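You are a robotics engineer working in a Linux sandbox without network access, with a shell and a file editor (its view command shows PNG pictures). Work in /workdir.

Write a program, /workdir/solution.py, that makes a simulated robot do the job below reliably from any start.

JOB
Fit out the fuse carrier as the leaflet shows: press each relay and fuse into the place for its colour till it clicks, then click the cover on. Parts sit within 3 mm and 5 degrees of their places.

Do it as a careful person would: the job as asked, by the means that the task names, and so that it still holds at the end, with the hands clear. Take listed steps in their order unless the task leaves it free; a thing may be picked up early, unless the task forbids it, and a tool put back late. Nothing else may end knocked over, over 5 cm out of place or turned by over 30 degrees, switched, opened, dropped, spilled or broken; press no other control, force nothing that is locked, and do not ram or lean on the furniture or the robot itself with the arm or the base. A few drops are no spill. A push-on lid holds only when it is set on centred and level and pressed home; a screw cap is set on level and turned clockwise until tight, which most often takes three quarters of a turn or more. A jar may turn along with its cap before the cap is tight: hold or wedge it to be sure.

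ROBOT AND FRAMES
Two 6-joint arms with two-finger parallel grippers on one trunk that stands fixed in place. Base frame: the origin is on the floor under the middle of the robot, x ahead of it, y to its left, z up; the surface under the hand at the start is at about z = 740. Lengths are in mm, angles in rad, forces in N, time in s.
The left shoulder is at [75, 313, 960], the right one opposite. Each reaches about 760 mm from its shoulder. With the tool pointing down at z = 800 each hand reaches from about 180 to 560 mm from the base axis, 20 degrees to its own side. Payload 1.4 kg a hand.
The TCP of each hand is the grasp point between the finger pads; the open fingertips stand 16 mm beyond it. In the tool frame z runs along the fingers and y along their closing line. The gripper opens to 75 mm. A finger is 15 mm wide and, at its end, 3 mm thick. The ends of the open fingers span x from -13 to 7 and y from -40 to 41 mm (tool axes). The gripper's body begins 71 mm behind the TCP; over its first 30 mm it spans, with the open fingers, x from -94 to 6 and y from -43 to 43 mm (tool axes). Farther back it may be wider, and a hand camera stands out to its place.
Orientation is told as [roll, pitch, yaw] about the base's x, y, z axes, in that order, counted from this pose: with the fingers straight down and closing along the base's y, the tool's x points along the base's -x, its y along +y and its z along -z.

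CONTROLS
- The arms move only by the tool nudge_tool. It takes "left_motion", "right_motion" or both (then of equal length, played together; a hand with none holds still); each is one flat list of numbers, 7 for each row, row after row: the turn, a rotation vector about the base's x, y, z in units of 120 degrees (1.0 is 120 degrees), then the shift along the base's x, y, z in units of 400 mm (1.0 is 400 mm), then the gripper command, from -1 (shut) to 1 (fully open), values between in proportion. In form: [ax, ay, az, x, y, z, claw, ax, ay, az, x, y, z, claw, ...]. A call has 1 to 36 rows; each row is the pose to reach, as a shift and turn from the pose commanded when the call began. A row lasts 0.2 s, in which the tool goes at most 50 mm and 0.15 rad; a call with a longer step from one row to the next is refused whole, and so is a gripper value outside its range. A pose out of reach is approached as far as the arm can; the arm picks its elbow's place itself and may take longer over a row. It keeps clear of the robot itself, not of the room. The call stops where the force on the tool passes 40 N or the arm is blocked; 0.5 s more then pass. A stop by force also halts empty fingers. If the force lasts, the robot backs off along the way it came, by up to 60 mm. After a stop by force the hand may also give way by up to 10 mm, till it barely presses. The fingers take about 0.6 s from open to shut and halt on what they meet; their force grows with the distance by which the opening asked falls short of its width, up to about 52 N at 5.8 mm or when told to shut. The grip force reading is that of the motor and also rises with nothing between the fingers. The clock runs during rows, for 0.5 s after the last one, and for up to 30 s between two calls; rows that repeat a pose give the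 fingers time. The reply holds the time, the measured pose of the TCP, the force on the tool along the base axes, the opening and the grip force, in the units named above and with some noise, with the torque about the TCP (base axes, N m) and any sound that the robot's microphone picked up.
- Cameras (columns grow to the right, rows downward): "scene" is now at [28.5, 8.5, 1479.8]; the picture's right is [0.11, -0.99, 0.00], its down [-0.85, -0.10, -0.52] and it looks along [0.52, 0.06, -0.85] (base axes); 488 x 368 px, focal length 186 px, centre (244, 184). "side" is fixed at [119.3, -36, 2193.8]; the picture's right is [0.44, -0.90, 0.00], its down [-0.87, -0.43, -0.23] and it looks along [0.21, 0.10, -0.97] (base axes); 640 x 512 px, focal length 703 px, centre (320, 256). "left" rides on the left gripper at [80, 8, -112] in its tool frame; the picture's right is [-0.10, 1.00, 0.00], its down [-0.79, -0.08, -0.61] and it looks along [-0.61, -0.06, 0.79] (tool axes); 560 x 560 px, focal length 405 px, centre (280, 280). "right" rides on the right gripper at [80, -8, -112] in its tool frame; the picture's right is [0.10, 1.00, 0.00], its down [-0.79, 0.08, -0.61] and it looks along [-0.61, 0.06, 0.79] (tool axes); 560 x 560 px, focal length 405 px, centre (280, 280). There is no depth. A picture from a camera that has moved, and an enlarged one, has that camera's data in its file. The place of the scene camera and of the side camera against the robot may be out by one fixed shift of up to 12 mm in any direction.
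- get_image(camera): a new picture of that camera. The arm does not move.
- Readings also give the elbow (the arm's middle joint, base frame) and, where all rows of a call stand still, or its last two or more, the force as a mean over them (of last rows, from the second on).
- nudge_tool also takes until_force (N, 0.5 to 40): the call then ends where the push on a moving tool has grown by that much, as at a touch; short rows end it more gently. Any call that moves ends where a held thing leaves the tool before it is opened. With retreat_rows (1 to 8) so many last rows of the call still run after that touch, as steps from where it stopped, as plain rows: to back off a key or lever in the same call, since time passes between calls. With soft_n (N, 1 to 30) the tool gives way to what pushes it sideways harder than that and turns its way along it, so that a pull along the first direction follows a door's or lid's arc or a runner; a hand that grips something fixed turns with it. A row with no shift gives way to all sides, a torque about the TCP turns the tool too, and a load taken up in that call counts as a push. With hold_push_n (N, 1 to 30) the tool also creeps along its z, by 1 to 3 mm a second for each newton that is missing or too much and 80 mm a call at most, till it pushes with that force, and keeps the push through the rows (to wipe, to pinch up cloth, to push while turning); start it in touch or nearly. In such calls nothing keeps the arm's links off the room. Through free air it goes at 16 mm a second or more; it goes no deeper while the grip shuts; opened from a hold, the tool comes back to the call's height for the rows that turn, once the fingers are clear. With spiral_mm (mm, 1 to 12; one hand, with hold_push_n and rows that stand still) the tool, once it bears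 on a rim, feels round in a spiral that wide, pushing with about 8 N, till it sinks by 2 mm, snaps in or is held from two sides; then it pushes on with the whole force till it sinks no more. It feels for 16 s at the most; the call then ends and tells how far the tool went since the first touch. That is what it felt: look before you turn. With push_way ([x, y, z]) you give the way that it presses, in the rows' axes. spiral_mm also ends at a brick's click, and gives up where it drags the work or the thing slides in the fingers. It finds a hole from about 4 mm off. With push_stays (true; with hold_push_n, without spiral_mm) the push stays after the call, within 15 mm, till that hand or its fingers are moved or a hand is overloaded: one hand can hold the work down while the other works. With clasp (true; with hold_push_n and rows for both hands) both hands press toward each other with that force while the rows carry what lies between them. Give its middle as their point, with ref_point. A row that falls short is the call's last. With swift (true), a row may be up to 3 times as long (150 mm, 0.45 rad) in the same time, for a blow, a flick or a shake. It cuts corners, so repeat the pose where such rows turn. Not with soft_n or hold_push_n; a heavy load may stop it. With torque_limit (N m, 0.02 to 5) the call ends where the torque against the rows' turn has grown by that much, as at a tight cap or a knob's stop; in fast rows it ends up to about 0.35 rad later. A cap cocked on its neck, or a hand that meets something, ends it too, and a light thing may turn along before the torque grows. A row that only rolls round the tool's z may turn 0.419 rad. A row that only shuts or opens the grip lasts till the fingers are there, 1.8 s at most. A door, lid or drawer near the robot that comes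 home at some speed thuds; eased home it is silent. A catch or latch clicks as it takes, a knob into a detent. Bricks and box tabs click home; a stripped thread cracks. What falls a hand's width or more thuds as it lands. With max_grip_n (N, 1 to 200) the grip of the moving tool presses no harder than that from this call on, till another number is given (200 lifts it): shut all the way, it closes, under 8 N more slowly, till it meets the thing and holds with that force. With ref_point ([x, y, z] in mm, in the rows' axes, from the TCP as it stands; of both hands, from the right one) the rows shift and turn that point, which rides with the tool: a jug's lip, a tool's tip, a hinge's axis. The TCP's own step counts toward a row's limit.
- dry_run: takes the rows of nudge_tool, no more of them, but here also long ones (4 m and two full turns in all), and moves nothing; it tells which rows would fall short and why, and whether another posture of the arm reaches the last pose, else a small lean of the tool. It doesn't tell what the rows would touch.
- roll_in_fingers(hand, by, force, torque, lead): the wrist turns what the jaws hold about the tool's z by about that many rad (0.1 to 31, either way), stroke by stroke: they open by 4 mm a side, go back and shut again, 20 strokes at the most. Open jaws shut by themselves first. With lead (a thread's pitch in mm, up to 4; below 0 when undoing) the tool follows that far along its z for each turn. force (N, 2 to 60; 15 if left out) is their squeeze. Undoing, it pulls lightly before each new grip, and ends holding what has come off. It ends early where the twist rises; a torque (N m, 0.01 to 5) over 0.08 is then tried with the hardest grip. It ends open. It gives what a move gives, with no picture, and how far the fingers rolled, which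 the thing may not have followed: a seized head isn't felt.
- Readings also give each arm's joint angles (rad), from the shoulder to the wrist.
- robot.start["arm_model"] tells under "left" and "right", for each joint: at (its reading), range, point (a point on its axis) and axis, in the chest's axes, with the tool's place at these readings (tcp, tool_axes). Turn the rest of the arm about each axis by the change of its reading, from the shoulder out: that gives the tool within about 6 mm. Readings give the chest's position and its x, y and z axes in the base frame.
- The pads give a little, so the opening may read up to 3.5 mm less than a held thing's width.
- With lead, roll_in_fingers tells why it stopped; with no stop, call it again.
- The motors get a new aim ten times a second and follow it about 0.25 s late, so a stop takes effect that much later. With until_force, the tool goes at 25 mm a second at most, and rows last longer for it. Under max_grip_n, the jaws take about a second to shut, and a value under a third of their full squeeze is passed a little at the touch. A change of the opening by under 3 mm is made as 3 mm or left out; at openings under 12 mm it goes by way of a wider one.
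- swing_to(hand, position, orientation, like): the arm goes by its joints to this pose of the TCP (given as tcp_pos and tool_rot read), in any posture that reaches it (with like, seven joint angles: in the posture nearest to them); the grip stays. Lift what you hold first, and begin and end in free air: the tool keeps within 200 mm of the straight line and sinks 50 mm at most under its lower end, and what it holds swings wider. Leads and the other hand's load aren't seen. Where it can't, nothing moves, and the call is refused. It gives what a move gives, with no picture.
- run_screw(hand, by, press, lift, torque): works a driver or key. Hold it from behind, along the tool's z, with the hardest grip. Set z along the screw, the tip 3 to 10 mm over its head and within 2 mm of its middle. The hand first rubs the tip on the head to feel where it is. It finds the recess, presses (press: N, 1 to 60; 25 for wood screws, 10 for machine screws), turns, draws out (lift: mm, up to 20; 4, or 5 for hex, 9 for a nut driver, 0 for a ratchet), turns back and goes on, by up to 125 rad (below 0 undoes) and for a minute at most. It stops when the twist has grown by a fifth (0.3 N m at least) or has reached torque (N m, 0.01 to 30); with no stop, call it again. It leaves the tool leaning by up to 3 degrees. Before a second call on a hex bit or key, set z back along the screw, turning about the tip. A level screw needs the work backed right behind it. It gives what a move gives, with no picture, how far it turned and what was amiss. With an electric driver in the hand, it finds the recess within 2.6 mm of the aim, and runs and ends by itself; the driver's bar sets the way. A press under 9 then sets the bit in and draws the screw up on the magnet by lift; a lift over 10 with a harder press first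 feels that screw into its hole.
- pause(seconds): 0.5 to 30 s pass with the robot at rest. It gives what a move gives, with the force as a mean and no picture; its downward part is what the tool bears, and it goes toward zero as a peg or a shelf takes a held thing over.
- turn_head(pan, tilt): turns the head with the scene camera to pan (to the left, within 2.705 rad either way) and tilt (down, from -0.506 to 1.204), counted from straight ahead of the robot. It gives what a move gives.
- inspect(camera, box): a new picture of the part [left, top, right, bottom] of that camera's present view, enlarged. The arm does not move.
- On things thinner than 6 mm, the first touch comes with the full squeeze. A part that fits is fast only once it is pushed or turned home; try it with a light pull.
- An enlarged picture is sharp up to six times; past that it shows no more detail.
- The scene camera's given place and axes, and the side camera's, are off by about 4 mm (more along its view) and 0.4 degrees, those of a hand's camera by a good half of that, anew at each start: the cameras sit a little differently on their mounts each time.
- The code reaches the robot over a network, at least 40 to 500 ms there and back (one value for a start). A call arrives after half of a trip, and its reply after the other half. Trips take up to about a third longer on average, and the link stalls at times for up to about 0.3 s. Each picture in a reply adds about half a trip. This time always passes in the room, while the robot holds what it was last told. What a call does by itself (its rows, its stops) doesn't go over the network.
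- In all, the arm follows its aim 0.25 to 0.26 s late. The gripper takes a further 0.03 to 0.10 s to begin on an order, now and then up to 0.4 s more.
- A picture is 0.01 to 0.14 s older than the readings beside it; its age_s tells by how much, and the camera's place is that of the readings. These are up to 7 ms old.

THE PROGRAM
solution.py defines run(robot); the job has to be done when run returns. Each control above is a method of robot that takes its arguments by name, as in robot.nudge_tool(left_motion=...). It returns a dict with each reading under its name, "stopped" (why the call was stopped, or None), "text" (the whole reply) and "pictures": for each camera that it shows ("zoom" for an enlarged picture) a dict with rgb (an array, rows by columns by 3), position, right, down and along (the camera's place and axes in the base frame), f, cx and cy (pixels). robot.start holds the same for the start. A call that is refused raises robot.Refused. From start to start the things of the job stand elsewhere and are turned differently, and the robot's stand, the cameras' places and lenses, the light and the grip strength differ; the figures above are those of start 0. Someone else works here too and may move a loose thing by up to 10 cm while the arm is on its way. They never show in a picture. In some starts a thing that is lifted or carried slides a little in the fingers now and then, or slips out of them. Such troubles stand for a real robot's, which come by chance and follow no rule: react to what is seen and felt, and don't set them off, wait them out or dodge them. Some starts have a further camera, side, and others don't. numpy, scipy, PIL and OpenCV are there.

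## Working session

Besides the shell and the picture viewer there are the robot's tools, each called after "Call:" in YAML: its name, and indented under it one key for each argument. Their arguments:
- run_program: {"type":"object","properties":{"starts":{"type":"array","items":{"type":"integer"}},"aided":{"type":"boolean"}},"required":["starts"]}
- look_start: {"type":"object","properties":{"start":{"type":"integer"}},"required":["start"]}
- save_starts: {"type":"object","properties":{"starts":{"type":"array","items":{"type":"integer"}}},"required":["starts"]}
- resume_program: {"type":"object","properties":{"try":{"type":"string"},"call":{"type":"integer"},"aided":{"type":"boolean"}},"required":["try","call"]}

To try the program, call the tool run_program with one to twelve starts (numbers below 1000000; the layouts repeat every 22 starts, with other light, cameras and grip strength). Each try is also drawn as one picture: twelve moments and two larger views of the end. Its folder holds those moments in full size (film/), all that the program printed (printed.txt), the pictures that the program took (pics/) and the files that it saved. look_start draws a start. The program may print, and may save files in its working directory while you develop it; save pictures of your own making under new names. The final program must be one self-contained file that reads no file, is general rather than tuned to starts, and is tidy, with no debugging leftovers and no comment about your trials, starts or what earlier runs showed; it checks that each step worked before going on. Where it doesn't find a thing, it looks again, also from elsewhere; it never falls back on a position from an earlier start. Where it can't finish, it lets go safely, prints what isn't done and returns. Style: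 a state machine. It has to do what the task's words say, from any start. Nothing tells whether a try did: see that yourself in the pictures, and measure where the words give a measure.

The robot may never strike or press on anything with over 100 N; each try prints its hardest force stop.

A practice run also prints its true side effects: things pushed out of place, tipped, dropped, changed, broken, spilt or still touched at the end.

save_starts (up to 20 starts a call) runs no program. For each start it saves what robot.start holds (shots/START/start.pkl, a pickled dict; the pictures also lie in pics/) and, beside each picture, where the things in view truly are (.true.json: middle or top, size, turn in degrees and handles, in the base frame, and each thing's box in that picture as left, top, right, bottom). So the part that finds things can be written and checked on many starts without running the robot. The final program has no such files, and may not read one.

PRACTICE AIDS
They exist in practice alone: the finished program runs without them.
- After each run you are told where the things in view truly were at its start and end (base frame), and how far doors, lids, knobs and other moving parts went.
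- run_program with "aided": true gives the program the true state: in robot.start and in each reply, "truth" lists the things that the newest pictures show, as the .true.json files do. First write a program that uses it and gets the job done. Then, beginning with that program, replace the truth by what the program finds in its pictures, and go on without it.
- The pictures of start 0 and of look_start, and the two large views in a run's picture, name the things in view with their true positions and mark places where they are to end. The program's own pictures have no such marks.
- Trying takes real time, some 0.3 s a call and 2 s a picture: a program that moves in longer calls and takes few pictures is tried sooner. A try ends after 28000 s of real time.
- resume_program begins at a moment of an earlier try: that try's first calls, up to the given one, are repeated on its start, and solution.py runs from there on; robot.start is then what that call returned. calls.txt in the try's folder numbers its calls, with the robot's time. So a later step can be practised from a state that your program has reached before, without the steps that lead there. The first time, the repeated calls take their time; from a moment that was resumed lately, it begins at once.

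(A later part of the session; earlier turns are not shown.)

```bash
cd /workdir && cat src/e_shapes.py src/f_sight.py dev/harness.py dev/rep.py
```

```text
# ------------------------------------------------------ shapes and their edges
# A part's frame lies in the middle of its underside and is upright when the part is seated.

def bevelled(half_x, half_y, low, high, bevel):
    half = np.array([half_x, half_y, (high - low) / 2])
    return Solid.around(np.vstack([CUBE * (half - bevel * (1 - axis)) for axis in np.eye(3)]) + EZ * (low + high) / 2)


def blade(x, y, half_width, reach):
    outline = [corners((-0.5, 0.5), (-half_width, half_width), (0, 1.7 - reach)),
               corners((-0.3, 0.3), (1.3 - half_width, half_width - 1.3), -reach)]
    return Solid.around(np.vstack(outline) + (x, y, 0))


class Shape:
    """A rigid thing made of convex pieces, with points along their edges. The first piece is its body."""

    def __init__(self, name, pieces, spacing=2.0, clear=()):
        self.name, self.pieces, self.body = name, pieces + list(clear), pieces[0]
        self.opaque, self.spacing = pieces, spacing
        self.corners = np.vstack([piece.corners for piece in self.pieces])
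        self.low, self.high = self.body.corners.min(0), self.body.corners.max(0)
        self.middle = (self.low + self.high) / 2
        self.radius = length(self.corners - self.middle).max()
        rows = []
        for index, piece in enumerate(self.pieces):
            hull = ConvexHull(piece.corners)
            for face, neighbours in enumerate(hull.neighbors):
                for corner, other in enumerate(neighbours):
                    sides = hull.equations[[face, other], :3]
                    start, end = piece.corners[np.delete(hull.simplices[face], corner)]
                    count = int(length(end - start) / spacing) if length(end - start) > 3 else 0
                    if face < other and sides[0] @ sides[1] < 0.95:
                        rows += [np.r_[start + (end - start) * (i + 0.5) / count, unit(end - start), sides.ravel(), index]
                                 for i in range(count)]
        rows = np.array(rows)
        self.points, self.directions = rows[:, :3], rows[:, 3:6]
        self.sides, self.owners = rows[:, 6:12].reshape(-1, 2, 3), rows[:, 12]

    def solids(self, frame):
        return [piece.at(frame) for piece in self.pieces]

    def edges_seen(self, view, frame):
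        """What each edge point is worth: most on the outline, less on a crease, nothing where hidden."""
        eye = place(inverse(frame), view.eye)
        sight = unit(eye - self.points)
        facing = (np.einsum("nk,nsk->ns", sight, self.sides) > 0).sum(1)
        worth = np.array([0, 1, 0.3])[facing] * np.sqrt(1.0001 - (sight * self.directions).sum(1) ** 2)
        for index, piece in enumerate(self.opaque[:2]):
            others = np.flatnonzero((worth > 0) & (self.owners != index))
            worth[others[piece.hides(self.points[others], eye, -0.05)]] = 0
        return worth

    def resting(self, frame, level):
        """The same pose, raised or lowered till the thing bears on a level."""
        return shift(vectors(z=level - place(frame, self.corners)[..., 2].min(-1))) @ frame


FUSE = Shape("fuse", [bevelled(4.5, 14.5, 0, 22, 1.2)] + [blade(0, y, 4.05, 12) for y in (-8.5, 8.5)])
RELAY = Shape("relay", [bevelled(15, 12, 2.5, 27.9, 1.5), Solid.block(15, 11.9, 0, 2.5)]
              + [blade(x, y, 3.3, 11.1) for x, y in ((-9.5, 0), (9.5, 0), (0, -6.5), (0, 6.5))])
COVER = Shape("cover", [bevelled(30, 7, 44.5, 66.7, 1.8)], 4.0, clear=[Solid.block(128.3, 61.3, 0, 44.5)])
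RACKS = [Shape("fuse rack", [Solid.block(75, 56, 0, 20)], 6.0), Shape("relay rack", [Solid.block(110, 24, 0, 20)], 6.0)]
PAGE = shift(2 * EZ) @ turn(0, 60 * DEG)   # the leaflet's face, from the middle of its lower edge
LEAFLET = Shape("leaflet", [Solid.around(corners((-210, 210), (0, 300), (-1, 0))).at(PAGE)], 12.0)
LEAFLET_STAND = Solid.around(np.vstack([LEAFLET.corners, corners((-210, 210), (0, 195), 0)]))
PLAN = Shape("plan", [Solid.block(68.5, 30.8, -0.1, 0)], 4.0)   # the leaflet's picture from above
PLAN_ON_LEAFLET, PLAN_SCALE = PAGE @ shift((125.3, 63.6, 0)), 0.443
# The ways in which each thing can lie on a level, the most usual first.
RESTS = {FUSE: [turn(1, np.pi / 2), turn(0, np.pi / 2), turn(0, np.pi), np.eye(4)],
         RELAY: [turn(0, np.pi / 2), turn(1, np.pi / 2), turn(0, np.pi), np.eye(4)]}
# ------------------------------------------------------- recognising things
# Pictures are balanced so that the table has TABLE_COLOUR.

TABLE_COLOUR = np.array([180.0, 169.0, 144.0])
HUES = {"red": (2, 11, 0.3), "orange": (21, 8, 0.3), "yellow": (49, 9, 0.4), "green": (131, 35, 0.25),
        "blue": (222, 35, 0.33), "wood": (33, 5.5, 0.32)}   # hue and its tolerance in degrees, least saturation
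BRIGHT_COLOURS = ("red", "orange", "yellow", "green", "blue")


def likeness(rgb, colour):
    """How much each pixel looks like a colour, from 0 to 1."""
    def above(value, limit, softness):
        return np.clip(0.5 + (value - limit) / softness, 0, 1)

    hue, saturation, value = cv2.split(cv2.cvtColor(np.float32(rgb / TABLE_COLOUR[0]), cv2.COLOR_RGB2HSV))
    warmth = (rgb[..., 0] - rgb[..., 2]) / (rgb.max(-1) + 1)
    if colour == "black":
        glossy = 0.75 * above(0.07, warmth, 0.06) * above(0.9, value, 0.1)
        return np.maximum(above(0.47, value, 0.15), glossy) * above(0.38, saturation, 0.1)
    if colour == "dark":
        return above(0.55, value, 0.15) * above(0.38, saturation, 0.1)
    if colour == "paper":
        return above(0.14, warmth, 0.05) * above(value, 0.55, 0.1) * above(0.2, saturation, 0.1)
    if colour == "table":
        return above(warmth, 0.14, 0.05) * above(0.32, saturation, 0.06) * above(value, 0.45, 0.1)
    middle, tolerance, least = HUES[colour]
    return (above(tolerance, abs((hue - middle + 180) % 360 - 180), 3) * above(saturation, least, 0.1)
            * above(value, 0.16, 0.08))


def blobs(view, mask, least, most, point):
    """The middles of a mask's patches whose areas, in mm2 near a point's level, lie in a range."""
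    _, _, boxes, middles = cv2.connectedComponentsWithStats(mask.astype(np.uint8))
    areas = [area / view.scale(view.on_level(middle, point[2])) ** 2 if area > 5 else 0
             for area, middle in zip(boxes[1:, 4], middles[1:])]
    return [middles[1 + i] for i in np.argsort(areas)[::-1] if least < areas[i] < most]


@dataclass
class Fit:
    """A pose found in a picture."""
    frame: np.ndarray
    score: float     # for ranking rival poses in the same picture
    support: float   # the share of the edges that were found
    fill: float      # the share of the body that has its colour
    shown: float     # the share of the edges that aren't hidden


class Patch:
    """The part of a picture round one thing, made ready for matching a shape."""

    def __init__(self, view, point, radius, colour, blockers, pixels=170):
        self.source = view, point, radius, colour
        self.view = view = view.around(point, radius, pixels / radius)
        self.scale = view.scale(point)
        self.grain = 1 / min(self.scale, self.source[0].scale(point))   # the finest detail, in mm
        self.blockers = [solid for solid in blockers if view.outline([solid]).any()]
        known = view.outline(self.blockers) > 0
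        self.own = likeness(blur(view.rgb, 0.7), colour)
        foreign = 1 - likeness(blur(view.rgb, 0.7), "table")
        self.layers = np.log(view.rgb + 25) / 0.08
        self.judged = (view.free > 0) & ~known
        if colour in HUES:
            self.judged |= (view.free > 0) & (self.own > 0.5)
            self.layers = np.dstack([self.layers, 3 * self.own])
            foreign = np.clip(foreign - self.own, 0, 1)
        self.votes = np.dstack([2 * self.own - 1, foreign - 0.5]) * self.judged[..., None]

    def match(self, shape, frame, reach):
        """Look for each of a shape's edges up to `reach` mm to either side of where it should be."""
        view, worth = self.view, shape.edges_seen(self.view, frame)
        seen = np.flatnonzero(worth)
        points = place(frame, shape.points[seen])
        seen = seen[view.shows(view.pixels(points)) & ~hidden_by(self.blockers, points, view.eye, 0)]
        pixels, normals = across(view, place(frame, shape.points[seen]), shape.directions[seen] @ frame[:3, :3].T)
        span = max(reach, 1.5 * self.grain) * self.scale
        count = int(np.clip(span / 0.5, 3, 16))
        offsets = np.arange(-count - 1, count + 2) * span / count
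        spots = pixels[:, None] + offsets[:, None] * normals[:, None]
        stride = normals[:, None] * max(span / count, 0.9 * self.grain * self.scale)
        contrast = length(sample(self.layers, spots + stride) - sample(self.layers, spots - stride))
        before, here, after = contrast[:, :-2], contrast[:, 1:-1], contrast[:, 2:]
        strength = here ** 2 / (here ** 2 + 1) * ((here >= before) & (here > after))
        peak = (strength * here ** 0.2 * np.exp(-0.7 * (offsets[1:-1] / span) ** 2)).argmax(1)
        before, here, after, strength = (a[np.arange(len(peak)), peak] for a in (before, here, after, strength))
        between = np.clip((after - before) / np.maximum(4 * here - 2 * before - 2 * after, 1e-6), -0.5, 0.5)
        found = pixels + normals * (offsets[peak + 1] + between * span / count)[:, None]
        return Matches(view, shape.points[seen], found, normals, worth[seen] * strength, worth[seen])

    def regions(self, shape, frame):
        """Masks of a shape's body and of the rest of it."""
        body = self.view.outline([shape.body.at(frame)])
        return np.dstack([body, self.view.outline(shape.solids(frame)[1:]) & ~body])

    def judge(self, shape, frame, slack=0.3):
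        slack = max(slack, 0.6 * self.grain, 0.006 * shape.radius)
        matches = self.match(shape, frame, 2.5 * slack)
        found = (matches.weights * np.exp(-0.5 * (matches.misses(frame) / slack) ** 2)).sum()
        worth, regions = matches.worth.sum(), self.regions(shape, frame)
        score = (found - 0.4 * worth) + (regions * self.votes).sum() / (2 * shape.spacing * self.scale) ** 2
        body, doubt = (regions[..., 0] > 0) & self.judged, 0.03 * regions[..., 0].sum() + 1
        return Fit(frame, score, found / (worth + 1), (self.own[body].sum() + 0.45 * doubt) / (body.sum() + doubt),
                   worth / shape.edges_seen(self.view, frame).sum())

    def refine(self, shape, frame, spread, reach, expected=None):
        """Draw a pose onto the edges, looking less and less far for them."""
        expected = frame if expected is None else expected
        for step in np.geomspace(reach, max(0.45, 1.5 * self.grain), 6):
            frame = fit_pose(frame, [self.match(shape, frame, step)], 0.35 * step, expected, spread)
        return self.judge(shape, frame)

    def slide(self, shape, frames, level):
        """Slide each pose over the picture, on its level or at its distance; gives the best places, best first."""
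        view = self.view
        slopes = [cv2.Sobel(self.layers, -1, dx, 1 - dx) / 4 for dx in (1, 0)]
        edges = ((slopes[0] + 1j * slopes[1]) ** 2).sum(-1)
        edges *= view.free / (abs(edges) + 6)
        image = np.dstack([self.votes / (2 * shape.spacing * self.scale) ** 2, edges.real, edges.imag]).astype(np.float32)
        found = []
        for frame in frames:
            worth = shape.edges_seen(view, frame)
            seen = worth > 0
            pixels, normals = across(view, place(frame, shape.points[seen]), shape.directions[seen] @ frame[:3, :3].T)
            columns, rows = np.clip(np.round(pixels).astype(int), 0, view.size - 1).T
            drawn = np.zeros_like(edges)
            np.add.at(drawn, (rows, columns), worth[seen] * (normals @ (1, 1j)) ** 2)
            template = np.dstack([self.regions(shape, frame), drawn.real, drawn.imag]).astype(np.float32)
            scores = cv2.matchTemplate(image, template[rows.min():rows.max() + 1, columns.min():columns.max() + 1],
                                       cv2.TM_CCORR)
            _, top, _, corner = cv2.minMaxLoc(scores)
            middle = place(frame, shape.middle)
            pixel = view.pixels(middle) + corner - (columns.min(), rows.min())
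            moved_to = view.on_level(pixel, middle[2]) if level else view.eye + view.rays(pixel) * length(middle - view.eye)
            found.append((top - 0.35 * worth.sum(), shift(moved_to - middle) @ frame))
        return [frame for _, frame in sorted(found, key=lambda pair: -pair[0])]

    def search(self, shape, frames, spread, level=True):
        """The best fit that can be reached from any of these poses."""
        coarse = Patch(*self.source, self.blockers, pixels=40)
        fits = [self.refine(shape, frame, spread, 2.5 * coarse.grain) for frame in coarse.slide(shape, frames, level)[:8]]
        return max(fits, key=lambda fit: fit.score)


def lying_poses(shape, view, pixel, level, leaning=False):
    """All the ways in which a thing may lie on a level with its body at a pixel."""
    rests = list(RESTS.get(shape, [np.eye(4)]))
    if leaning:
        rests += [turn(axis, angle * DEG) @ rests[0] for axis in (0, 1) for angle in (-40, -18, 18, 40)]
    frames = []
    for rest in rests:
        yaws = np.arange(0, 180 if abs(rest[2, 2]) > 0.99 else 360, 12 if shape in RESTS else 5) * DEG
        if shape is LEAFLET:
            yaws = heading(view.rays(pixel)) + np.arange(-135, -44, 5) * DEG
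        for frame in shape.resting(turn(2, yaws) @ rest, level):
            middle = place(frame, shape.middle)
            frames.append(shift(view.on_level(pixel, middle[2]) - middle) @ frame)
    return frames


def read_plan(view, leaflet):
    """The colours that the leaflet's picture from above gives to K1..K4 and F1..F8."""
    expected = leaflet @ PLAN_ON_LEAFLET
    patch = Patch(view, expected[:3, 3], 100, "dark", [])
    fit = max((patch.refine(PLAN, expected @ shift(start), spread_of((10, 10, 8), 0.02, expected), 5)
               for start in corners((-7, 0, 7), (-7, 0, 7), 0)), key=lambda fit: fit.score)
    maps = np.dstack([likeness(blur(patch.view.rgb, 0.7), colour) for colour in BRIGHT_COLOURS])
    colours = []
    for spot in np.vstack([RELAY_PLACES, FUSE_PLACES]):
        area = (spot + corners(np.arange(-8, 9), np.arange(-9, 10, 3), 0)) * PLAN_SCALE
        shares = sample(maps, patch.view.pixels(place(fit.frame, area))).mean(0)
        colours.append(BRIGHT_COLOURS[shares.argmax()] if shares.max() > 0.12 else "black")
    trace("leaflet", fit.support, fit.fill, colours)
    return colours if fit.support > 0.5 and "black" not in colours[len(RELAY_PLACES):] else None
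import pickle as _pk, time as _time, os as _os
np.set_printoptions(precision=2, suppress=True, linewidth=250)
_LOG = open('log.txt', 'w'); _N = [0]; _T0 = _time.time(); _CALLS = [0]; _TRUTH = [None]
_os.makedirs('views', exist_ok=True)
def trace(*w):
    if w and isinstance(w[0], str) and w[0] == 'view':
        v, rig = w[1:]; _N[0] += 1; v.n = _N[0]
        d = dict(v.__dict__); d['rgb'] = cv2.imencode('.png', np.clip(v.rgb[..., ::-1]*.8, 0, 255).round().astype(np.uint8), [cv2.IMWRITE_PNG_COMPRESSION, 1])[1]
        if v.free is not None: d['free'] = cv2.imencode('.png', v.free)[1]
        d['arms'] = {a.name: dict(joints=a.joints, drift=a.drift, tool=a.tool, width=a.width, hold=a.hold, mount=a.mount) for a in rig.arms}
        d['gain'] = 1.25; d['truth'] = _TRUTH[0]; d['call'] = _CALLS[0]
        _pk.dump(d, open(f'views/{_N[0]:04d}.pkl', 'wb')); return
    s = ' '.join(f'{x:.2f}' if isinstance(x, (float, np.floating)) else ' '.join(str(x).split()) if isinstance(x, np.ndarray) else str(x) for x in w)
    print(f'c{_CALLS[0]} v{_N[0]} {_time.time()-_T0:.0f}s {s}', file=_LOG, flush=True)
_call = Rig.call
def _logged(self, control, **k):
    _CALLS[0] += 1
    r = _call(self, control, **k)
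    _TRUTH[0] = r.get('truth', _TRUTH[0])
    x = [l for l in r['text'].split('\n') if not l.startswith(('left_', 'right_', 't:', 'chest', 'head', 'right joints', 'left joints', 'stopped in', 'stops so far'))]
    if x and control not in ('inspect', 'get_image'): trace('  TEXT', ' | '.join(x)[:300])
    return r
Rig.call = _logged

import traceback as _tb, gzip as _gz, types as _ty
_os.makedirs('states', exist_ok=True)
_MOVES = open('moves.pkl', 'wb')
_send = Rig.send
def _sent(self, arm, aims, **k):
    q0, a0, parts = arm.joints, arm.aim, arm.lag.parts.copy()
    r = _send(self, arm, aims, **k)
    _pk.dump(dict(call=_CALLS[0], arm=arm.name, q0=q0, aim0=a0, aims=np.array(aims), q1=arm.joints, stopped=r, parts=parts, force=arm.force, torque=arm.torque, width=arm.width, opening=arm.opening, t=self.reply['t'], goal=getattr(arm, 'goal', None)), _MOVES); _MOVES.flush()
    arm.goal = None
    return r
Rig.send = _sent
_follow = Rig.follow
def _followed(self, arm, path, *a, **k):
    arm.goal = np.atleast_2d(path)[-1]
    return _follow(self, arm, path, *a, **k)
Rig.follow = _followed
SNAP
_trace = trace
def trace(*w):
    if w and isinstance(w[0], str) and w[0] == 'STATE' and JOB.calibrated:
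        save_job(f'states/{_CALLS[0]:04d}_{w[1]}.pkl', JOB, globals())
        w += (f't={JOB.rig.reply["t"]:.0f}',)
    _trace(*w)

def resumed(robot, path):
    job = load_job(path, robot, globals()); globals()['JOB'] = job
    name = _os.path.basename(path)[:-4]
    _CALLS[0] = int(name[:4]); job.state = State[name[5:]]
    _TRUTH[0] = robot.start.get('truth')
    return job

def finish_job(job):
    try: job.run()
    except Exception:
        trace('CRASH', _tb.format_exc()); raise

def run(robot):
    job = Job(robot); globals()['JOB'] = job
    finish_job(job)
import glob
def rep(a,b,n=1):
    hits=[(f,open(f).read()) for f in glob.glob('/workdir/src/*.py')]; hits=[(f,s) for f,s in hits if a in s]
    c=sum(s.count(a) for f,s in hits)
    assert c==n or (n==0 and c>0),(c,a)
    for f,s in hits: open(f,'w').write(s.replace(a,b))
def redef(name,new):
    """replace a whole def/class (by its header text) with new text"""
    hits=[]
    for f in glob.glob('/workdir/src/*.py'):
        L=open(f).read().split('\n')
        hits+=[(f,L,i) for i,l in enumerate(L) if l.lstrip().startswith(name)]
    assert len(hits)==1,(name,len(hits))
    f,L,i=hits[0]; ind=len(L[i])-len(L[i].lstrip()); j=i+1
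    while j<len(L) and (not L[j].strip() or len(L[j])-len(L[j].lstrip())>ind): j+=1
    while not L[j-1].strip(): j-=1
    if not new.strip():
        while not L[i-1].strip(): i-=1
    open(f,'w').write('\n'.join(L[:i]+(new.strip('\n').split('\n') if new.strip() else [])+L[j:]))
```

```bash
cd /workdir && cat src/j_scene.py src/d_carrier.py
```

```text
# ---------------------------------------------------------------- the scene

TABLE_HEIGHT = 740.0   # roughly; the carrier gives the exact height
COVER_SEAT = -8.0
CARRIER_SOLIDS = [Solid.around(np.vstack([corners((-124.7, 124.7), (-57.2, 57.2), 0),
                                          corners((-130, 130), (-63, 63), (-9, -CARRIER_HEIGHT))])),
                  Solid.block(153.5, 70, -CARRIER_HEIGHT, 4 - CARRIER_HEIGHT)]
BOLTS = [Solid.block(6, 6, 4, 10).at(shift(spot)) for spot in corners((-143, 143), (-52, 52), -CARRIER_HEIGHT)]
TRUNK = [Solid.around(corners((-150, 150), (-400, 400), (860, 902))), Solid.around(corners((-90, 90), (-90, 90), (900, 1600)))]
WORK_AREA = corners((150, 900), (-760, 760), TABLE_HEIGHT)


@dataclass(eq=False)
class Thing:
    shape: Shape
    colour: str
    frame: np.ndarray
    support: float = 1.0
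    setbacks: int = 0

    @property
    def middle(self):
        return place(self.frame, self.shape.middle)

    def solids(self):
        return [LEAFLET_STAND.at(self.frame)] if self.shape is LEAFLET else self.shape.solids(self.frame)


@dataclass(eq=False)
class Socket:
    """A place on the carrier, with the part that the leaflet asks for and its step there."""
    name: str
    shape: Shape
    colour: str
    seat: np.ndarray
    step: int
    filled: bool = False    # a part stands in it
    clicked: bool = False
    home: bool = False      # and that part has been seen to sit right
    landings: int = 0
    presses: int = 0
    setbacks: float = 0

    def depth(self, frame):
        """How far all of the part's blades, or its whole rim, are in at a pose in the carrier's frame."""
        points = self.shape.corners
        return -place(frame, points[points[:, 2] < points[:, 2].min() + 0.1])[:, 2].max()


class Scene:
    """Where everything is, as last seen."""

    def __init__(self, carrier):
        self.carrier = carrier
        self.things = []     # all that lies loose
        self.sockets = []
        self.dismissed = []  # patches of colour that turned out to be no part
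        self.refuted = []    # things that a close look didn't bear out
        self.overview = None

    @property
    def table(self):
        return self.carrier[2, 3] - CARRIER_HEIGHT

    def all_of(self, shape, colour=None):
        return [thing for thing in self.things if thing.shape is shape and colour in (None, thing.colour)]

    def carrier_moved(self, carrier):
        """Calibration has found the carrier's true pose; all that was seen beside it goes along."""
        for thing in self.things:
            thing.frame = carrier @ inverse(self.carrier) @ thing.frame
        self.carrier = carrier

    def solids(self, but=None, opaque=False):
        """All that stands on the table, but for one thing or the part in one socket."""
        out = [solid.at(self.carrier) for solid in CARRIER_SOLIDS + BOLTS]
        for socket in self.sockets:
            if socket.filled and socket is not but:
                out += socket.shape.solids(self.carrier @ socket.seat)[:1 if opaque else 2]
        for thing in self.things:
            if thing is not but:
                out += thing.solids()[:1 if opaque and thing.shape is COVER else None]
        return out

    def obstacles(self, but=None):
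        return self.solids(but) + TRUNK + [Solid.block(3000, 3000, self.table - 300, self.table)]

    def tops(self):
        """The bodies on whose flat tops a part can come to lie."""
        return ([solid.at(self.carrier) for solid in CARRIER_SOLIDS]
                + [thing.solids()[-1] for thing in self.things if thing.shape in RACKS + [COVER]])

    def level_under(self, point):
        levels = [top.corners[:, 2].max() for top in self.tops()]
        return max([self.table] + [level for level, top in zip(levels, self.tops())
                                   if top.distance(np.r_[point[:2], level - 1]) < 0])

    def bare(self, points, view=None):
        """Whether a view, or else the head's last one, shows bare table under each point."""
        view = view or self.overview
        pixels = view.pixels(points * (1, 1, 0) + EZ * self.table)
        colours = sample(view.rgb, pixels[..., None, :] + corners((-2, 0, 2), (-2, 0, 2), 0)[:, :2]).mean(-2)
        return view.shows(pixels) & (likeness(colours.reshape(1, -1, 3), "table").reshape(points.shape[:-1]) > 0.5)

    def on_table(self, view, spot, blockers):
        """Whether a spot is mostly surrounded by table and by the things known to be on it."""
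        ring = spot + place(turn(2, np.arange(16) * np.pi / 8), 48 * EX)
        ring = ring[view.shows(view.pixels(ring)) & ~hidden_by(blockers, ring, view.eye, 0)]
        return len(ring) > 4 and (self.bare(ring, view) | hidden_by(self.solids(), ring, view.eye, 5)).mean() > 0.55

    def settled(self, shape, frame, view):
        """A seen pose made level if it nearly is, and put onto what bears it; from afar, along the line of sight."""
        middle = place(frame, shape.middle)
        up = frame[:3, :3] @ np.round(frame[2, :3])
        if up[2] > np.cos(4 * DEG) * length(up):
            frame = shift(middle) @ from_twist(np.r_[0, 0, 0, np.cross(up, EZ)]) @ shift(-middle) @ frame
        levels = [self.table, self.level_under(middle) if shape in RESTS else self.table]
        rise = min((level - place(frame, shape.corners)[:, 2].min() for level in levels), key=abs)
        way = view.eye - middle if view.camera == "scene" else EZ
        return shift(way * np.clip(rise, -5, 5) / way[2]) @ frame

    def identify(self, view, pixel, shapes, colour, blockers, but=None):
        """Which of these shapes fits best at a pixel, and its fit."""
        best = None, Fit(np.eye(4), -np.inf, 0, 0, 0)
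        others = self.solids(but, opaque=True)
        for shape in shapes:
            levels, leaning = {self.table}, False
            spot = view.on_level(pixel, self.table + shape.middle[2])
            if shape in RESTS:
                levels = {top.corners[:, 2].max() for top in self.tops()} | levels
                levels = [z for z in levels if self.level_under(view.on_level(pixel, z + 8)) == z] or [self.table]
                spot = view.on_level(pixel, min(levels) + 8)
                leaning = clearance(others, spot - 4 * EZ) < shape.radius
            patch = Patch(view, spot, 1.3 * shape.radius + 16, colour, others + blockers)
            frames = [frame for level in levels for frame in lying_poses(shape, view, pixel, level, leaning)]
            fit = patch.search(shape, frames, self.looseness(shape))
            if shape not in RESTS:
                fit = patch.refine(shape, fit.frame, self.looseness(shape), 0.08 * shape.radius)
            if fit.score > best[1].score:
                best = shape, fit
        return best

    @staticmethod
    def looseness(shape):
        tilt = 0.06 if shape in RESTS else 0.003
        return spread_of((0.2 * shape.radius, 0.2 * shape.radius, 1.5), (tilt, tilt, 0.3))

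    def refit(self, view, thing, blockers):
        """Look for a known thing near where it was."""
        shape = thing.shape
        patch = Patch(view, thing.middle, 1.3 * shape.radius + 16, thing.colour, self.solids(thing, True) + blockers)
        return patch.refine(shape, thing.frame, self.looseness(shape), 3 + 0.02 * shape.radius)

    def update(self, view, blockers):
        """Follow the known things in a wide view, drop those that have gone, and find the others."""
        for thing in list(self.things):
            if view.shows(view.pixels(thing.middle)):
                fit = self.refit(view, thing, blockers)
                if fit.shown > 0.35 and (fit.support < 0.3 or fit.fill < 0.35):
                    trace("gone", thing.shape.name, thing.colour, thing.middle, fit.support, fit.fill, fit.shown)
                    self.things.remove(thing)
                    self.dismissed.clear()
                elif fit.shown > 0.7 and length(place(fit.frame, thing.shape.middle) - thing.middle) > 4:
                    thing.frame = self.settled(thing.shape, fit.frame, view)
        self.discover(view, blockers)

    def review(self, view, colour, blockers):
        """Make out anew the loose parts of one colour in a hand's view, and any others that aren't known."""
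        self.things = [thing for thing in self.things if thing.colour != colour or not view.shows(view.pixels(thing.middle))
                       or hidden_by(blockers + self.solids(thing, True), thing.middle, view.eye, 0)]
        self.dismissed.clear()
        self.discover(view, blockers)

    def examine(self, view, thing, blockers):
        """The fit of a known thing in a close view, however it lies there now; None if it has gone."""
        fit = self.refit(view, thing, blockers)
        if fit.support < 0.7 or fit.shown < 0.7:
            _, other = self.identify(view, view.pixels(thing.middle), [thing.shape], thing.colour, blockers, thing)
            fit = other if other.score > fit.score + 3 else fit
        trace("  examined", fit.score, fit.support, fit.fill, fit.shown)
        return fit if fit.support > 0.4 and fit.support + fit.fill > 0.75 and fit.shown > 0.2 else None

    def discover(self, view, blockers):
        """Find the things in a view that aren't known yet."""
        smooth = blur(view.rgb, 1)
        for shape, colour, least, most in ((LEAFLET, "paper", 2e4, 9e5), (RACKS[0], "wood", 3e3, 4e4),
                                           (RACKS[1], "wood", 2e3, 4e4), (COVER, "dark", 400, 3000)):
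            if not self.all_of(shape):
                for pixel in self.unexplained(view, smooth, colour, least, most, blockers)[:8]:
                    if self.adopt(view, pixel, [shape], colour, blockers):
                        break
        for colour in BRIGHT_COLOURS:
            for pixel in self.unexplained(view, smooth, colour, 60, 3500, blockers):
                self.adopt(view, pixel, [FUSE, RELAY], colour, blockers)
        for pixel in self.unexplained(view, smooth, "dark", 150, 3500, blockers):
            self.adopt(view, pixel, [RELAY], "black", blockers)

    def unexplained(self, view, smooth, colour, least, most, blockers):
        """Pixels in the work area with a patch of a colour that no known thing accounts for."""
        if colour in BRIGHT_COLOURS:
            known = [s.shape.body.at(self.carrier @ s.seat) for s in self.sockets if s.filled and s.colour == colour]
            known += [t.solids()[0] for t in self.things if t.colour == colour or t.shape is LEAFLET]
        else:
            known = self.solids(opaque=True)
        mask = (likeness(smooth, colour) > 0.5) & (view.outline([s.grown(2) for s in known] + blockers) == 0)
        side = max(2, round({"paper": 6, "dark": 5}.get(colour, 2) * view.scale(self.carrier[:3, 3])))
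        mask = cv2.morphologyEx(mask.astype(np.uint8), cv2.MORPH_OPEN, np.ones((min(side, 15),) * 2))
        if colour == "paper":
            mask = cv2.morphologyEx(mask, cv2.MORPH_CLOSE, np.ones((min(3 * side, 45),) * 2))
        level = self.table + (LEAFLET.middle[2] if colour == "paper" else 10)
        pixels = blobs(view, mask, least, most, EZ * level)
        return [pixel for pixel in pixels
                if (abs(view.on_level(pixel, level) - WORK_AREA.mean(0)) < np.ptp(WORK_AREA, axis=0) / 2 + 60 * EX)[:2].all()]

    def adopt(self, view, pixel, shapes, colour, blockers):
        """Take what lies at a pixel into the scene if it has one of these shapes."""
        ray = view.on_level(pixel, self.table)
        if any(kind == (shapes, colour) and length(ray - spot) < 5 for kind, spot in self.dismissed):
            return False
        if shapes[0] in RESTS and not self.on_table(view, view.on_level(pixel, self.table + 8), blockers):
            return False
        shape, fit = self.identify(view, pixel, shapes, colour, blockers)
        thing = Thing(shape, colour, self.settled(shape, fit.frame, view), fit.support)
        ruled_out = [t.solids()[0] for t in self.refuted if view.camera == "scene" and (t.shape, t.colour) == (shape, colour)]
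        good = (fit.support > 0.48 and fit.fill > 0.5 and fit.shown > 0.2 and fit.score > 30 * fit.shown
                and clearance(self.solids() + ruled_out, thing.middle) > 0)
        trace("  found" if good else "  no", shape.name, colour, thing.middle, fit.score, fit.support, fit.fill, fit.shown)
        if good:
            self.things.append(thing)
        else:
            self.dismissed.append(((shapes, colour), ray))
        return good
# ------------------------------------------------------------- the carrier
# Its frame lies in the middle of its top, x from F1 to F8 and y toward the relays.

CARRIER_HEIGHT = 40.0
CARRIER_HALF = np.array([125.0, 58.5])
RELAY_PITCH, FUSE_PITCH = 56.0, 28.0
RELAY_PLACES = vectors(RELAY_PITCH * (np.arange(4) - 1.5), 26.5)
FUSE_PLACES = vectors(FUSE_PITCH * (np.arange(8) - 3.5), -26.5)


def printed_strokes():
    """The straight white strokes on the carrier: x0, y0, x1, y1 and width."""
    def outline(x, y):
        return [(-x, -y, x, -y, 0.8), (-x, y, x, y, 0.8), (-x, -y, -x, y, 0.8), (x, -y, x, y, 0.8)]

    letter_k = [(-6.15, 16.6, -6.15, 25.2, 1.8)]
    letter_f = [(-5.74, -28.5, -5.74, -20.0, 1.8), (-4.7, -20.2, -0.3, -20.2, 1.4), (-4.7, -24.2, -0.5, -24.2, 1.4)]
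    marks = [(RELAY_PLACES, outline(15.8, 12.8) + letter_k), (FUSE_PLACES, outline(5.33, 15.35) + letter_f)]
    return np.vstack([np.array(strokes) + (x, y, x, y, 0) for places, strokes in marks for x, y, _ in places])


def print_samples():
    """Points along the strokes, with each stroke's direction and width."""
    rows = []
    for x0, y0, x1, y1, width in printed_strokes():
        start, run = vectors(x0, y0), vectors(x1 - x0, y1 - y0)
        count = max(1, int(length(run) / 2.5))
        rows += [np.r_[start + run * (i + 0.5) / count, unit(run), width] for i in range(count)]
    rows = np.array(rows)
    return rows[:, :3], rows[:, 3:6], rows[:, 6]


def print_template():
    """The carrier's top at one pixel to the mm."""
    image = np.zeros((112 * 4, 244 * 4), np.float32)
    for x0, y0, x1, y1, width in np.round((printed_strokes() + (122, 56, 122, 56, 0)) * 4).astype(int):
        cv2.line(image, (x0, y0), (x1, y1), 1, width)
    return blur(cv2.resize(image, (244, 112), interpolation=cv2.INTER_AREA), 1.3)


PRINT_POINTS, PRINT_DIRECTIONS, PRINT_WIDTHS = print_samples()
PRINT_TEMPLATE = print_template()


def match_carrier(view, frame, reach):
    """Slide the print over the picture, up to `reach` mm from a guess; gives a better guess."""
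    half = np.array([122, 56]) + reach
    x, y = np.meshgrid(*(np.arange(-h, h, 0.5) + 0.25 for h in half))
    pixels = view.pixels(place(frame, vectors(x, y)))
    white = np.log(sample(view.rgb.min(-1).astype(np.float32), pixels) + 20)
    ridges = np.minimum(white - cv2.morphologyEx(white, cv2.MORPH_OPEN, np.ones((9, 9))), 0.45)
    seen = view.shows(pixels)
    layers = np.dstack([ridges * seen, seen]).astype(np.float32)
    layers = blur(cv2.resize(layers, tuple(2 * half), interpolation=cv2.INTER_AREA), 1)
    template = PRINT_TEMPLATE - PRINT_TEMPLATE.mean()
    steps = np.arange(-(reach // 10), reach // 10 + 1)
    best = (-np.inf, None, None)
    for yaw, scale in itertools.product(2 * DEG * steps, 1 + 0.015 * steps[steps % 2 == 0]):
        linear = turn(2, yaw)[:2, :2] * scale
        warp = np.column_stack([linear, half - 0.5 - linear @ (half - 0.5)])
        ridges, shown = cv2.split(cv2.warpAffine(
            layers, warp, tuple(2 * half), flags=cv2.INTER_LINEAR | cv2.WARP_INVERSE_MAP))
        agreement, energy, expected = (
            cv2.matchTemplate(a, b, cv2.TM_CCORR)
            for a, b in ((ridges, template), (ridges ** 2, np.ones_like(template)), (shown, template ** 2)))
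        _, top, _, corner = cv2.minMaxLoc(agreement / np.sqrt((energy + 5) * (expected + 20)))
        if top > best[0]:
            best = (top, linear, linear @ (np.array(corner) - reach))
    points = PRINT_POINTS[::5]
    found = view.pixels(place(frame, vectors(*(points[:, :2] @ best[1].T + best[2]).T)))

    def errors(twist):
        return np.r_[(view.pixels(place(frame @ from_twist(twist), points)) - found).ravel(), twist[3:5] * 150]

    return frame @ from_twist(least_squares(errors, np.zeros(6)).x)


def match_print(view, frame, reach, hidden):
    """Look for each printed stroke up to `reach` mm to either side of where it should be."""
    steps = np.arange(-reach - 2, reach + 2.01, 0.1)
    sideways = np.cross(PRINT_DIRECTIONS, EZ)
    pixels = view.pixels(place(frame, PRINT_POINTS[:, None] + steps[:, None] * sideways[:, None]))
    profile = cv2.GaussianBlur(sample(view.rgb.min(-1).astype(np.float32), pixels), (21, 1), 3.5)
    flanks = np.where(PRINT_WIDTHS[:, None] > 1, np.maximum(profile[:, 2:-38], profile[:, 38:-2]),
                      np.maximum(profile[:, 8:-32], profile[:, 32:-8]))
    ridge = profile[:, 20:-20] - flanks
    peak, rows = ridge.argmax(1), np.arange(len(ridge))
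    height = ridge[rows, peak]
    good = view.shows(pixels).all(1) & ~hidden & (height > 8) & (peak > 0) & (peak < ridge.shape[1] - 1)
    window = np.arange(-15, 16)
    crest = profile[rows[:, None], peak[:, None] + 20 + window] - (profile[rows, peak + 20] - 0.6 * height)[:, None]
    crest = np.maximum(crest, 1e-6)
    offsets = steps[peak + 20] + 0.1 * (crest @ window) / crest.sum(1)
    found, normals = across(view, place(frame, PRINT_POINTS + offsets[:, None] * sideways),
                            PRINT_DIRECTIONS @ frame[:3, :3].T)
    return Matches(view, PRINT_POINTS[good], found[good], normals[good], np.ones(good.sum()))


def fit_carrier(view, frame, spread, blockers=(), rough=False):
    """The carrier's exact pose from its print, or None where the print doesn't bear it out."""
    def support(candidate):
        return (np.abs(match_print(view, candidate, 1, hidden).misses(candidate)) < 0.3).sum()

    expected = frame
    hidden = hidden_by(blockers, place(frame, PRINT_POINTS), view.eye)
    for reach in (4, 4, 3, 2, 1.5, 1):
        matches = match_print(view, frame, reach, hidden)
        if len(matches.points) < 25:
            return None
        frame = fit_pose(frame, [matches], 0.35 * reach, expected, spread)
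    visible = (view.shows(view.pixels(place(frame, PRINT_POINTS))) & ~hidden).sum()
    trace("  carrier", view.camera, support(frame), visible, offset_between(expected, frame) / [1, 1, 1, DEG, DEG, DEG])
    if support(frame) < max(25, 0.4 * visible):
        return None
    if rough:   # the print repeats, so a fit from a rough guess may be a whole relay's place out
        rivals = [frame @ shift(EX * way * RELAY_PITCH) for way in (-1, 1)]
        rival = max((fit_pose(r, [match_print(view, r, 1.5, hidden)], 0.5, r, spread) for r in rivals), key=support)
        frame = rival if support(rival) > 1.1 * support(frame) else frame
    return frame


def carrier_guesses(view, table):
    """Poses of the places that are dark and full of fine white print, best first."""
    x, y = np.meshgrid(np.arange(200, 900, 2.0), np.arange(-640, 640, 2.0))
    pixels = view.pixels(vectors(x, y, table + CARRIER_HEIGHT))
    grey = np.log(sample(view.rgb.max(-1).astype(np.float32), pixels) + 20)
    ground = cv2.morphologyEx(grey, cv2.MORPH_OPEN, np.ones((5, 5)))
    seen = view.shows(pixels)
    dark = np.clip((np.median(grey[seen]) - ground) / 0.25 - 1, 0, 1) * seen
    printed = (dark * np.minimum(blur((grey - ground) * dark, 5), 0.06))[::2, ::2]
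    x, y = x[::2, ::2], y[::2, ::2]
    offsets = vectors(*np.meshgrid(np.arange(-140, 141, 4.0), np.arange(-140, 141, 4.0)))
    yaws = np.arange(-180, 0, 3) * DEG
    tops = [(abs(place(turn(2, -yaw), offsets)[..., :2]) < CARRIER_HALF).all(-1) for yaw in yaws]
    scores = np.array([cv2.filter2D(printed, -1, top / top.sum(), borderType=cv2.BORDER_CONSTANT) for top in tops])
    for _ in range(4):
        k, row, column = np.unravel_index(scores.argmax(), scores.shape)
        yield shift((x[row, column], y[row, column], table + CARRIER_HEIGHT)) @ turn(2, yaws[k])
        scores[:, np.hypot(x - x[row, column], y - y[row, column]) < 60] = -np.inf
```

```bash
cd /workdir && cat src/c_vision.py dev/off.py dev/mid.py dev/sm; ls runs 2>/dev/null | tail -5; ls; df -h . | tail -1
```

```text
# ---------------------------------------------------------------- pictures

@dataclass
class View:
    """A picture with its camera's data. The frame is the camera's calibrated pose."""
    camera: str
    rgb: np.ndarray
    focal: float
    centre: np.ndarray
    frame: np.ndarray
    free: np.ndarray = None   # 1 where the robot doesn't block the picture

    @property
    def eye(self):
        return self.frame[:3, 3]

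    @property
    def size(self):
        return np.array(self.rgb.shape[1::-1])

    def pixels(self, points):
        local = (points - self.eye) @ self.frame[:3, :3]
        return local[..., :2] / np.maximum(local[..., 2:], 1) * self.focal + self.centre

    def rays(self, pixels):
        flat = (np.asarray(pixels) - self.centre) / self.focal
        return unit(vectors(flat[..., 0], flat[..., 1], 1) @ self.frame[:3, :3].T)

    def on_level(self, pixels, height):
        rays = self.rays(pixels)
        return self.eye + rays * (height - self.eye[2]) / np.minimum(rays[..., 2:], -1e-3)

    def scale(self, point):
        """Pixels to the mm at a point."""
        return self.focal / max((point - self.eye) @ self.frame[:3, 2], 1)

    def around(self, point, radius, scale):
        """The part of the picture within a radius of a point, at no more than this many pixels to the mm."""
        factor = min(scale / self.scale(point), 2.0)
        side = 2 * int(radius * self.scale(point) * factor) + 1
        corner = self.pixels(point) * factor - side // 2
        warp = np.column_stack([np.eye(2) * factor, -corner])
        free = np.ones(self.rgb.shape[:2], np.uint8) if self.free is None else self.free
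        rgb = cv2.warpAffine(blur(self.rgb, max(0.5 / factor, 0.5)), warp, (side, side), borderMode=cv2.BORDER_REPLICATE)
        return View(self.camera, rgb, self.focal * factor, self.centre * factor - corner, self.frame,
                    cv2.warpAffine(free, warp, (side, side), flags=cv2.INTER_NEAREST))

    def outline(self, solids):
        """A mask of where the bodies lie in the picture."""
        mask = np.zeros(self.rgb.shape[:2], np.uint8)
        for solid in solids:
            points = solid.corners[(solid.corners - self.eye) @ self.frame[:3, 2] > 5]
            if len(points) > 2:
                hull = cv2.convexHull(np.round(np.clip(self.pixels(points), -2e4, 2e4) * 16).astype(np.int32))
                cv2.fillConvexPoly(mask, hull, 1, cv2.LINE_8, 4)
        return mask

    def shows(self, pixels):
        inside = ((pixels > 1) & (pixels < self.size - 2)).all(-1)
        return inside if self.free is None else inside & (sample(self.free, pixels) > 0)


def sample(image, pixels):
    """An image's values between its pixels."""
    count = int(np.prod(pixels.shape[:-1]))
    spots = np.zeros((count // 512 + 1, 512, 2), np.float32)
    spots.reshape(-1, 2)[:count] = np.clip(pixels.reshape(-1, 2), -9, 9000)
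    values = cv2.remap(image, spots, None, cv2.INTER_LINEAR, borderMode=cv2.BORDER_REPLICATE)
    return values.reshape((-1,) + image.shape[2:])[:count].reshape(pixels.shape[:-1] + image.shape[2:])


def blur(image, sigma):
    return cv2.GaussianBlur(image.astype(np.float32), (0, 0), sigma)


def across(view, points, directions):
    """Pixels of points on lines, and the unit normals of those lines in the picture."""
    pixels = view.pixels(points)
    along = unit(view.pixels(points + directions) - pixels)
    return pixels, along[..., ::-1] * (1, -1)


@dataclass
class Matches:
    """Model points, each with the line in a picture on which it was found."""
    view: View
    points: np.ndarray
    pixels: np.ndarray
    normals: np.ndarray
    weights: np.ndarray
    worth: np.ndarray = None   # the weights that perfect edges would have

    def misses(self, frames):
        gaps = ((self.view.pixels(place(frames, self.points)) - self.pixels) * self.normals).sum(-1)
        return gaps / self.view.scale(frames.reshape(-1, 4, 4)[0, :3, 3])


PROBE = np.array([0.05, 0.05, 0.05, 1e-3, 1e-3, 1e-3])


def fit_pose(frame, matches, tolerance, expected, spread):
    """Robustly fit a pose to matches, held near an expected pose by a 6 x 6 spread."""
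    hold = np.linalg.inv(spread)
    weights = np.concatenate([m.weights for m in matches])
    for _ in range(3):
        frames = moved(frame, np.vstack([np.zeros(6), np.diag(PROBE)]))
        misses = np.hstack([m.misses(frames) for m in matches]) / tolerance
        trust = np.sqrt(weights) / (1 + misses[0] ** 2)
        errors = np.hstack([misses * trust, offset_between(expected, frames) @ hold.T])
        slopes = (errors[1:] - errors[0]).T
        frame = moved(frame, -np.linalg.lstsq(slopes, errors[0], rcond=None)[0] * PROBE)
    return frame


def spread_of(shifts, turns, axes=np.eye(4)):
    """How far a pose may be off along and about the axes of a frame."""
    out = np.zeros((6, 6))
    out[:3, :3], out[3:, 3:] = axes[:3, :3] * shifts, axes[:3, :3] * turns
    return out


def find_fingertips(pictures, view, mount, width):
    """The point midway between the open fingertips, in the hand camera's frame."""
    light = np.percentile([p.mean(-1) for p in pictures], 80, axis=0).astype(np.float32)
    model = View(view.camera, view.rgb, view.focal, view.centre, mount)
    tips = FINGER_CORNER + np.outer((-1, 1), EY) * (width / 2 + 1.5)
    rays = []
    for pixel in model.pixels(tips):
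        columns, rows = np.meshgrid(np.arange(-32, 32, 0.25), np.arange(-30, 40, 0.25))
        spots = pixel + np.stack([columns, rows], -1)
        patch = sample(light, spots)
        labels = cv2.connectedComponents((patch < np.percentile(patch, [5, 70]).mean()).astype(np.uint8))[1]
        finger = labels == np.bincount(labels[-1], minlength=2)[1:].argmax() + 1
        top = np.argmax(finger.sum(1) >= 12)
        end = slice(top + 8, top + 24)
        rays.append(model.rays([spots[end][finger[end]][:, 0].mean(), spots[top, 0, 1]]))
    ranges = np.linalg.lstsq(np.column_stack([-rays[0], rays[1]]), tips[1] - tips[0], rcond=None)[0]
    middle = model.eye + ranges @ rays / 2
    skew = length(ranges[1] * rays[1] - ranges[0] * rays[0] - (tips[1] - tips[0]))
    if not (skew < 1.5 and length(middle - FINGER_CORNER) < 18):
        return None
    return place(inverse(mount), middle)
import sys,pickle,glob,time; sys.path.insert(0,'/workdir/dev')
import full
from full import *
from mont import mont
np.set_printoptions(precision=2,suppress=True,linewidth=200)
def verbose(on=True): full.trace=(lambda *a: print(*a) if a[0]!='view' else None) if on else (lambda *a:None)
def lv(run,n):
    d=pickle.load(open(f'/workdir/runs/{run}/views/{n:04d}.pkl','rb'))
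    v=View(d['camera'],cv2.imdecode(d['rgb'],1)[...,::-1].copy(),d['focal'],d['centre'],d['frame'],None if d['free'] is None else cv2.imdecode(d['free'],0))
    for k in d:
        if k not in ('rgb','free'): setattr(v,k,d[k])
    v.rgb=v.rgb.astype(np.float32)*d.get('gain',1)
    return v
def nv(run): return len(glob.glob(f'/workdir/runs/{run}/views/*.pkl'))
def bgr(v,g=.7): return (255*np.clip(v.rgb[...,::-1]/255.,0,1)**g).astype(np.uint8)
def dots(im,uv,c=(0,0,255),r=1):
    for u in np.reshape(uv,(-1,2)):
        if abs(u).max()<5000: cv2.circle(im,tuple(int(round(x*16)) for x in u),int(r*16),c,-1,cv2.LINE_AA,4)
    return im
def label(im,t): cv2.putText(im,str(t),(4,18),0,.6,(255,0,255),2); return im
D6=np.array([1,1,1,DEG,DEG,DEG])
def wire(v,shape,frame,radius=None,size=240,text=''):
    radius=radius or shape.radius*1.4; c=place(frame,shape.middle); k=size/2/(radius*v.scale(c)); o=v.pixels(c)*k-size/2
    im=cv2.warpAffine(bgr(v),np.column_stack([np.eye(2)*k,-o]),(size,size),flags=cv2.INTER_CUBIC)
    return label(dots(im,v.pixels(place(frame,shape.points[shape.edges_seen(v,frame)>0]))*k-o,(255,0,255),.6),text)
exec(open('/workdir/dev/snap.py').read())
def lj(run,call):
    f=sorted(glob.glob(f'/workdir/runs/{run}/states/{call:04d}_*.pkl' if isinstance(call,int) else f'/workdir/runs/{run}/states/{call}.pkl'))[0]
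    return load_job(f,None,vars(full))
def moves(run):
    f=open(f'/workdir/runs/{run}/moves.pkl','rb'); out=[]
    while True:
        try: out.append(pickle.load(f))
        except EOFError: return out
MOST_SETBACKS, MOST_STATES = 7, 330
#!/usr/bin/env python3
"""sm RUN... : one line per socket with the state letters and setbacks"""
import sys,glob,re
A=dict(FIND_CARRIER='',CALIBRATE='',READ_LEAFLET='',CHOOSE='',SEARCH='?',APPROACH='a',DRAG='D',GRASP='g',DECIDE='',HAND_OVER='H',PUT_DOWN='P',SET_IN='s',PRESS='p',CHECK='c',PRESS_AGAIN='R',RECOVER='',FINISH='$')
for pat in sys.argv[1:]:
  for d in sorted(glob.glob(f'/workdir/runs/{pat}*')):
    out='';cur=None;last=''
    for l in open(d+'/log.txt'):
        w=l.split()
        if len(w)<4 or not re.match(r'c\d+$',w[0]): continue
        if w[3]=='STATE':
            if w[5]!=cur and A[w[4]]: cur=w[5]; out+=f' {cur}@{w[0][1:]}:'
            out+=A[w[4]]
        elif w[3]=='SETBACK': t=' '.join(w[4:])[:50]; out+=f'[{w[0]} {"=" if t==last else t}]'; last=t
        elif w[3]=='landed': out+='.'
        elif w[3]=='push' and w[5]=='0': out+='!'
        elif w[3]=='stopped': out+='<'+' '.join(w[5:])[:14]+'>'
        elif w[3]=='CRASH': out+=' CRASH'
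    print(d.split('/')[-1],out,w[2])
023_start6
024_start10
024_start5
024_start6
024_start9
build.py
dev
pics
runs
shots
solution.py
src
start0
v
/dev/vda        252G  4.2G   77G   6% /
```

```bash
cd /workdir && ls -t dev | head -12; ls -t /tmp/*.py | head -5; cat $(ls -t dev/*.py | head -3 | grep -v full) | head -80
```

```text
t2.py
lg
harness.py
t_lag2.py
t_lag3.py
t_lag.py
mv.py
sm
full.py
t1.py
mid.py
t_cov.py
/tmp/e3.py
/tmp/e2.py
/tmp/e1.py
from off import *
import json
for run in ('024_start5','024_start6','024_start9'):
    for f in sorted(glob.glob(f'/workdir/runs/{run}/states/*DRAG*'))[:6]:
        j=load_job(f,None,vars(full)); c=int(f.split('/')[-1][:4]); g=[x for x in sorted(glob.glob(f'/workdir/runs/{run}/states/*APPROACH*')) if int(x.split('/')[-1][:4])>c][0]; k=load_job(g,None,vars(full))
        T=j.seen@j.reach.grip; t0=j.scene.overview; 
        after=min([t for t in k.scene.things if t.colour==j.thing.colour],key=lambda t:length(t.middle-j.thing.middle))
        print(run,c,j.thing.shape.name,j.thing.middle.round(),'up in tool',T[2,:3],'plan',(j.reach.frame-j.thing.frame)[:2,3].round(),'did',(after.middle-j.thing.middle).round())
d=[]
for s in range(22):
    P={}
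    for f in glob.glob(f'/workdir/shots/{s}/**/*.true.json',recursive=True):
        t=json.load(open(f)); t=t if isinstance(t,list) else t['things']
        for x in t:
            if x['name'] in('blade fuse','relay','fuse cover'): P[tuple(x['centre'][:2])]=x['name']
    d+=[(round(min(np.hypot(p[0]-60,p[1]-y) for y in (300,-300))),s,n[-5:],p) for p,n in P.items()]
print(sorted(d)[::-1][:16])
import pickle as _pk, time as _time, os as _os
np.set_printoptions(precision=2, suppress=True, linewidth=250)
_LOG = open('log.txt', 'w'); _N = [0]; _T0 = _time.time(); _CALLS = [0]; _TRUTH = [None]
_os.makedirs('views', exist_ok=True)
def trace(*w):
    if w and isinstance(w[0], str) and w[0] == 'view':
        v, rig = w[1:]; _N[0] += 1; v.n = _N[0]
        d = dict(v.__dict__); d['rgb'] = cv2.imencode('.png', np.clip(v.rgb[..., ::-1]*.8, 0, 255).round().astype(np.uint8), [cv2.IMWRITE_PNG_COMPRESSION, 1])[1]
        if v.free is not None: d['free'] = cv2.imencode('.png', v.free)[1]
        d['arms'] = {a.name: dict(joints=a.joints, drift=a.drift, tool=a.tool, width=a.width, hold=a.hold, mount=a.mount) for a in rig.arms}
        d['gain'] = 1.25; d['truth'] = _TRUTH[0]; d['call'] = _CALLS[0]
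        _pk.dump(d, open(f'views/{_N[0]:04d}.pkl', 'wb')); return
    s = ' '.join(f'{x:.2f}' if isinstance(x, (float, np.floating)) else ' '.join(str(x).split()) if isinstance(x, np.ndarray) else str(x) for x in w)
    print(f'c{_CALLS[0]} v{_N[0]} {_time.time()-_T0:.0f}s {s}', file=_LOG, flush=True)
_call = Rig.call
def _logged(self, control, **k):
    _CALLS[0] += 1
    r = _call(self, control, **k)
    _TRUTH[0] = r.get('truth', _TRUTH[0])
    x = [l for l in r['text'].split('\n') if not l.startswith(('left_', 'right_', 't:', 'chest', 'head', 'right joints', 'left joints', 'stopped in', 'stops so far'))]
    if x and control not in ('inspect', 'get_image'): trace('  TEXT', ' | '.join(x)[:300])
    return r
Rig.call = _logged

import traceback as _tb, gzip as _gz, types as _ty
_os.makedirs('states', exist_ok=True)
_MOVES = open('moves.pkl', 'wb')
_send = Rig.send
def _sent(self, arm, aims, **k):
    q0, a0, parts = arm.joints, arm.aim, arm.lag.parts.copy()
    r = _send(self, arm, aims, **k)
    _pk.dump(dict(call=_CALLS[0], arm=arm.name, q0=q0, aim0=a0, aims=np.array(aims), q1=arm.joints, stopped=r, parts=parts, force=arm.force, torque=arm.torque, width=arm.width, opening=arm.opening, t=self.reply['t'], goal=getattr(arm, 'goal', None)), _MOVES); _MOVES.flush()
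    arm.goal = None
    return r
Rig.send = _sent
_follow = Rig.follow
def _followed(self, arm, path, *a, **k):
    arm.goal = np.atleast_2d(path)[-1]
    return _follow(self, arm, path, *a, **k)
Rig.follow = _followed
SNAP
_trace = trace
def trace(*w):
    if w and isinstance(w[0], str) and w[0] == 'STATE' and JOB.calibrated:
        save_job(f'states/{_CALLS[0]:04d}_{w[1]}.pkl', JOB, globals())
        w += (f't={JOB.rig.reply["t"]:.0f}',)
    _trace(*w)

def resumed(robot, path):
    job = load_job(path, robot, globals()); globals()['JOB'] = job
    name = _os.path.basename(path)[:-4]
    _CALLS[0] = int(name[:4]); job.state = State[name[5:]]
    _TRUTH[0] = robot.start.get('truth')
    return job

def finish_job(job):
    try: job.run()
    except Exception:
        trace('CRASH', _tb.format_exc()); raise

def run(robot):
    job = Job(robot); globals()['JOB'] = job
    finish_job(job)
```

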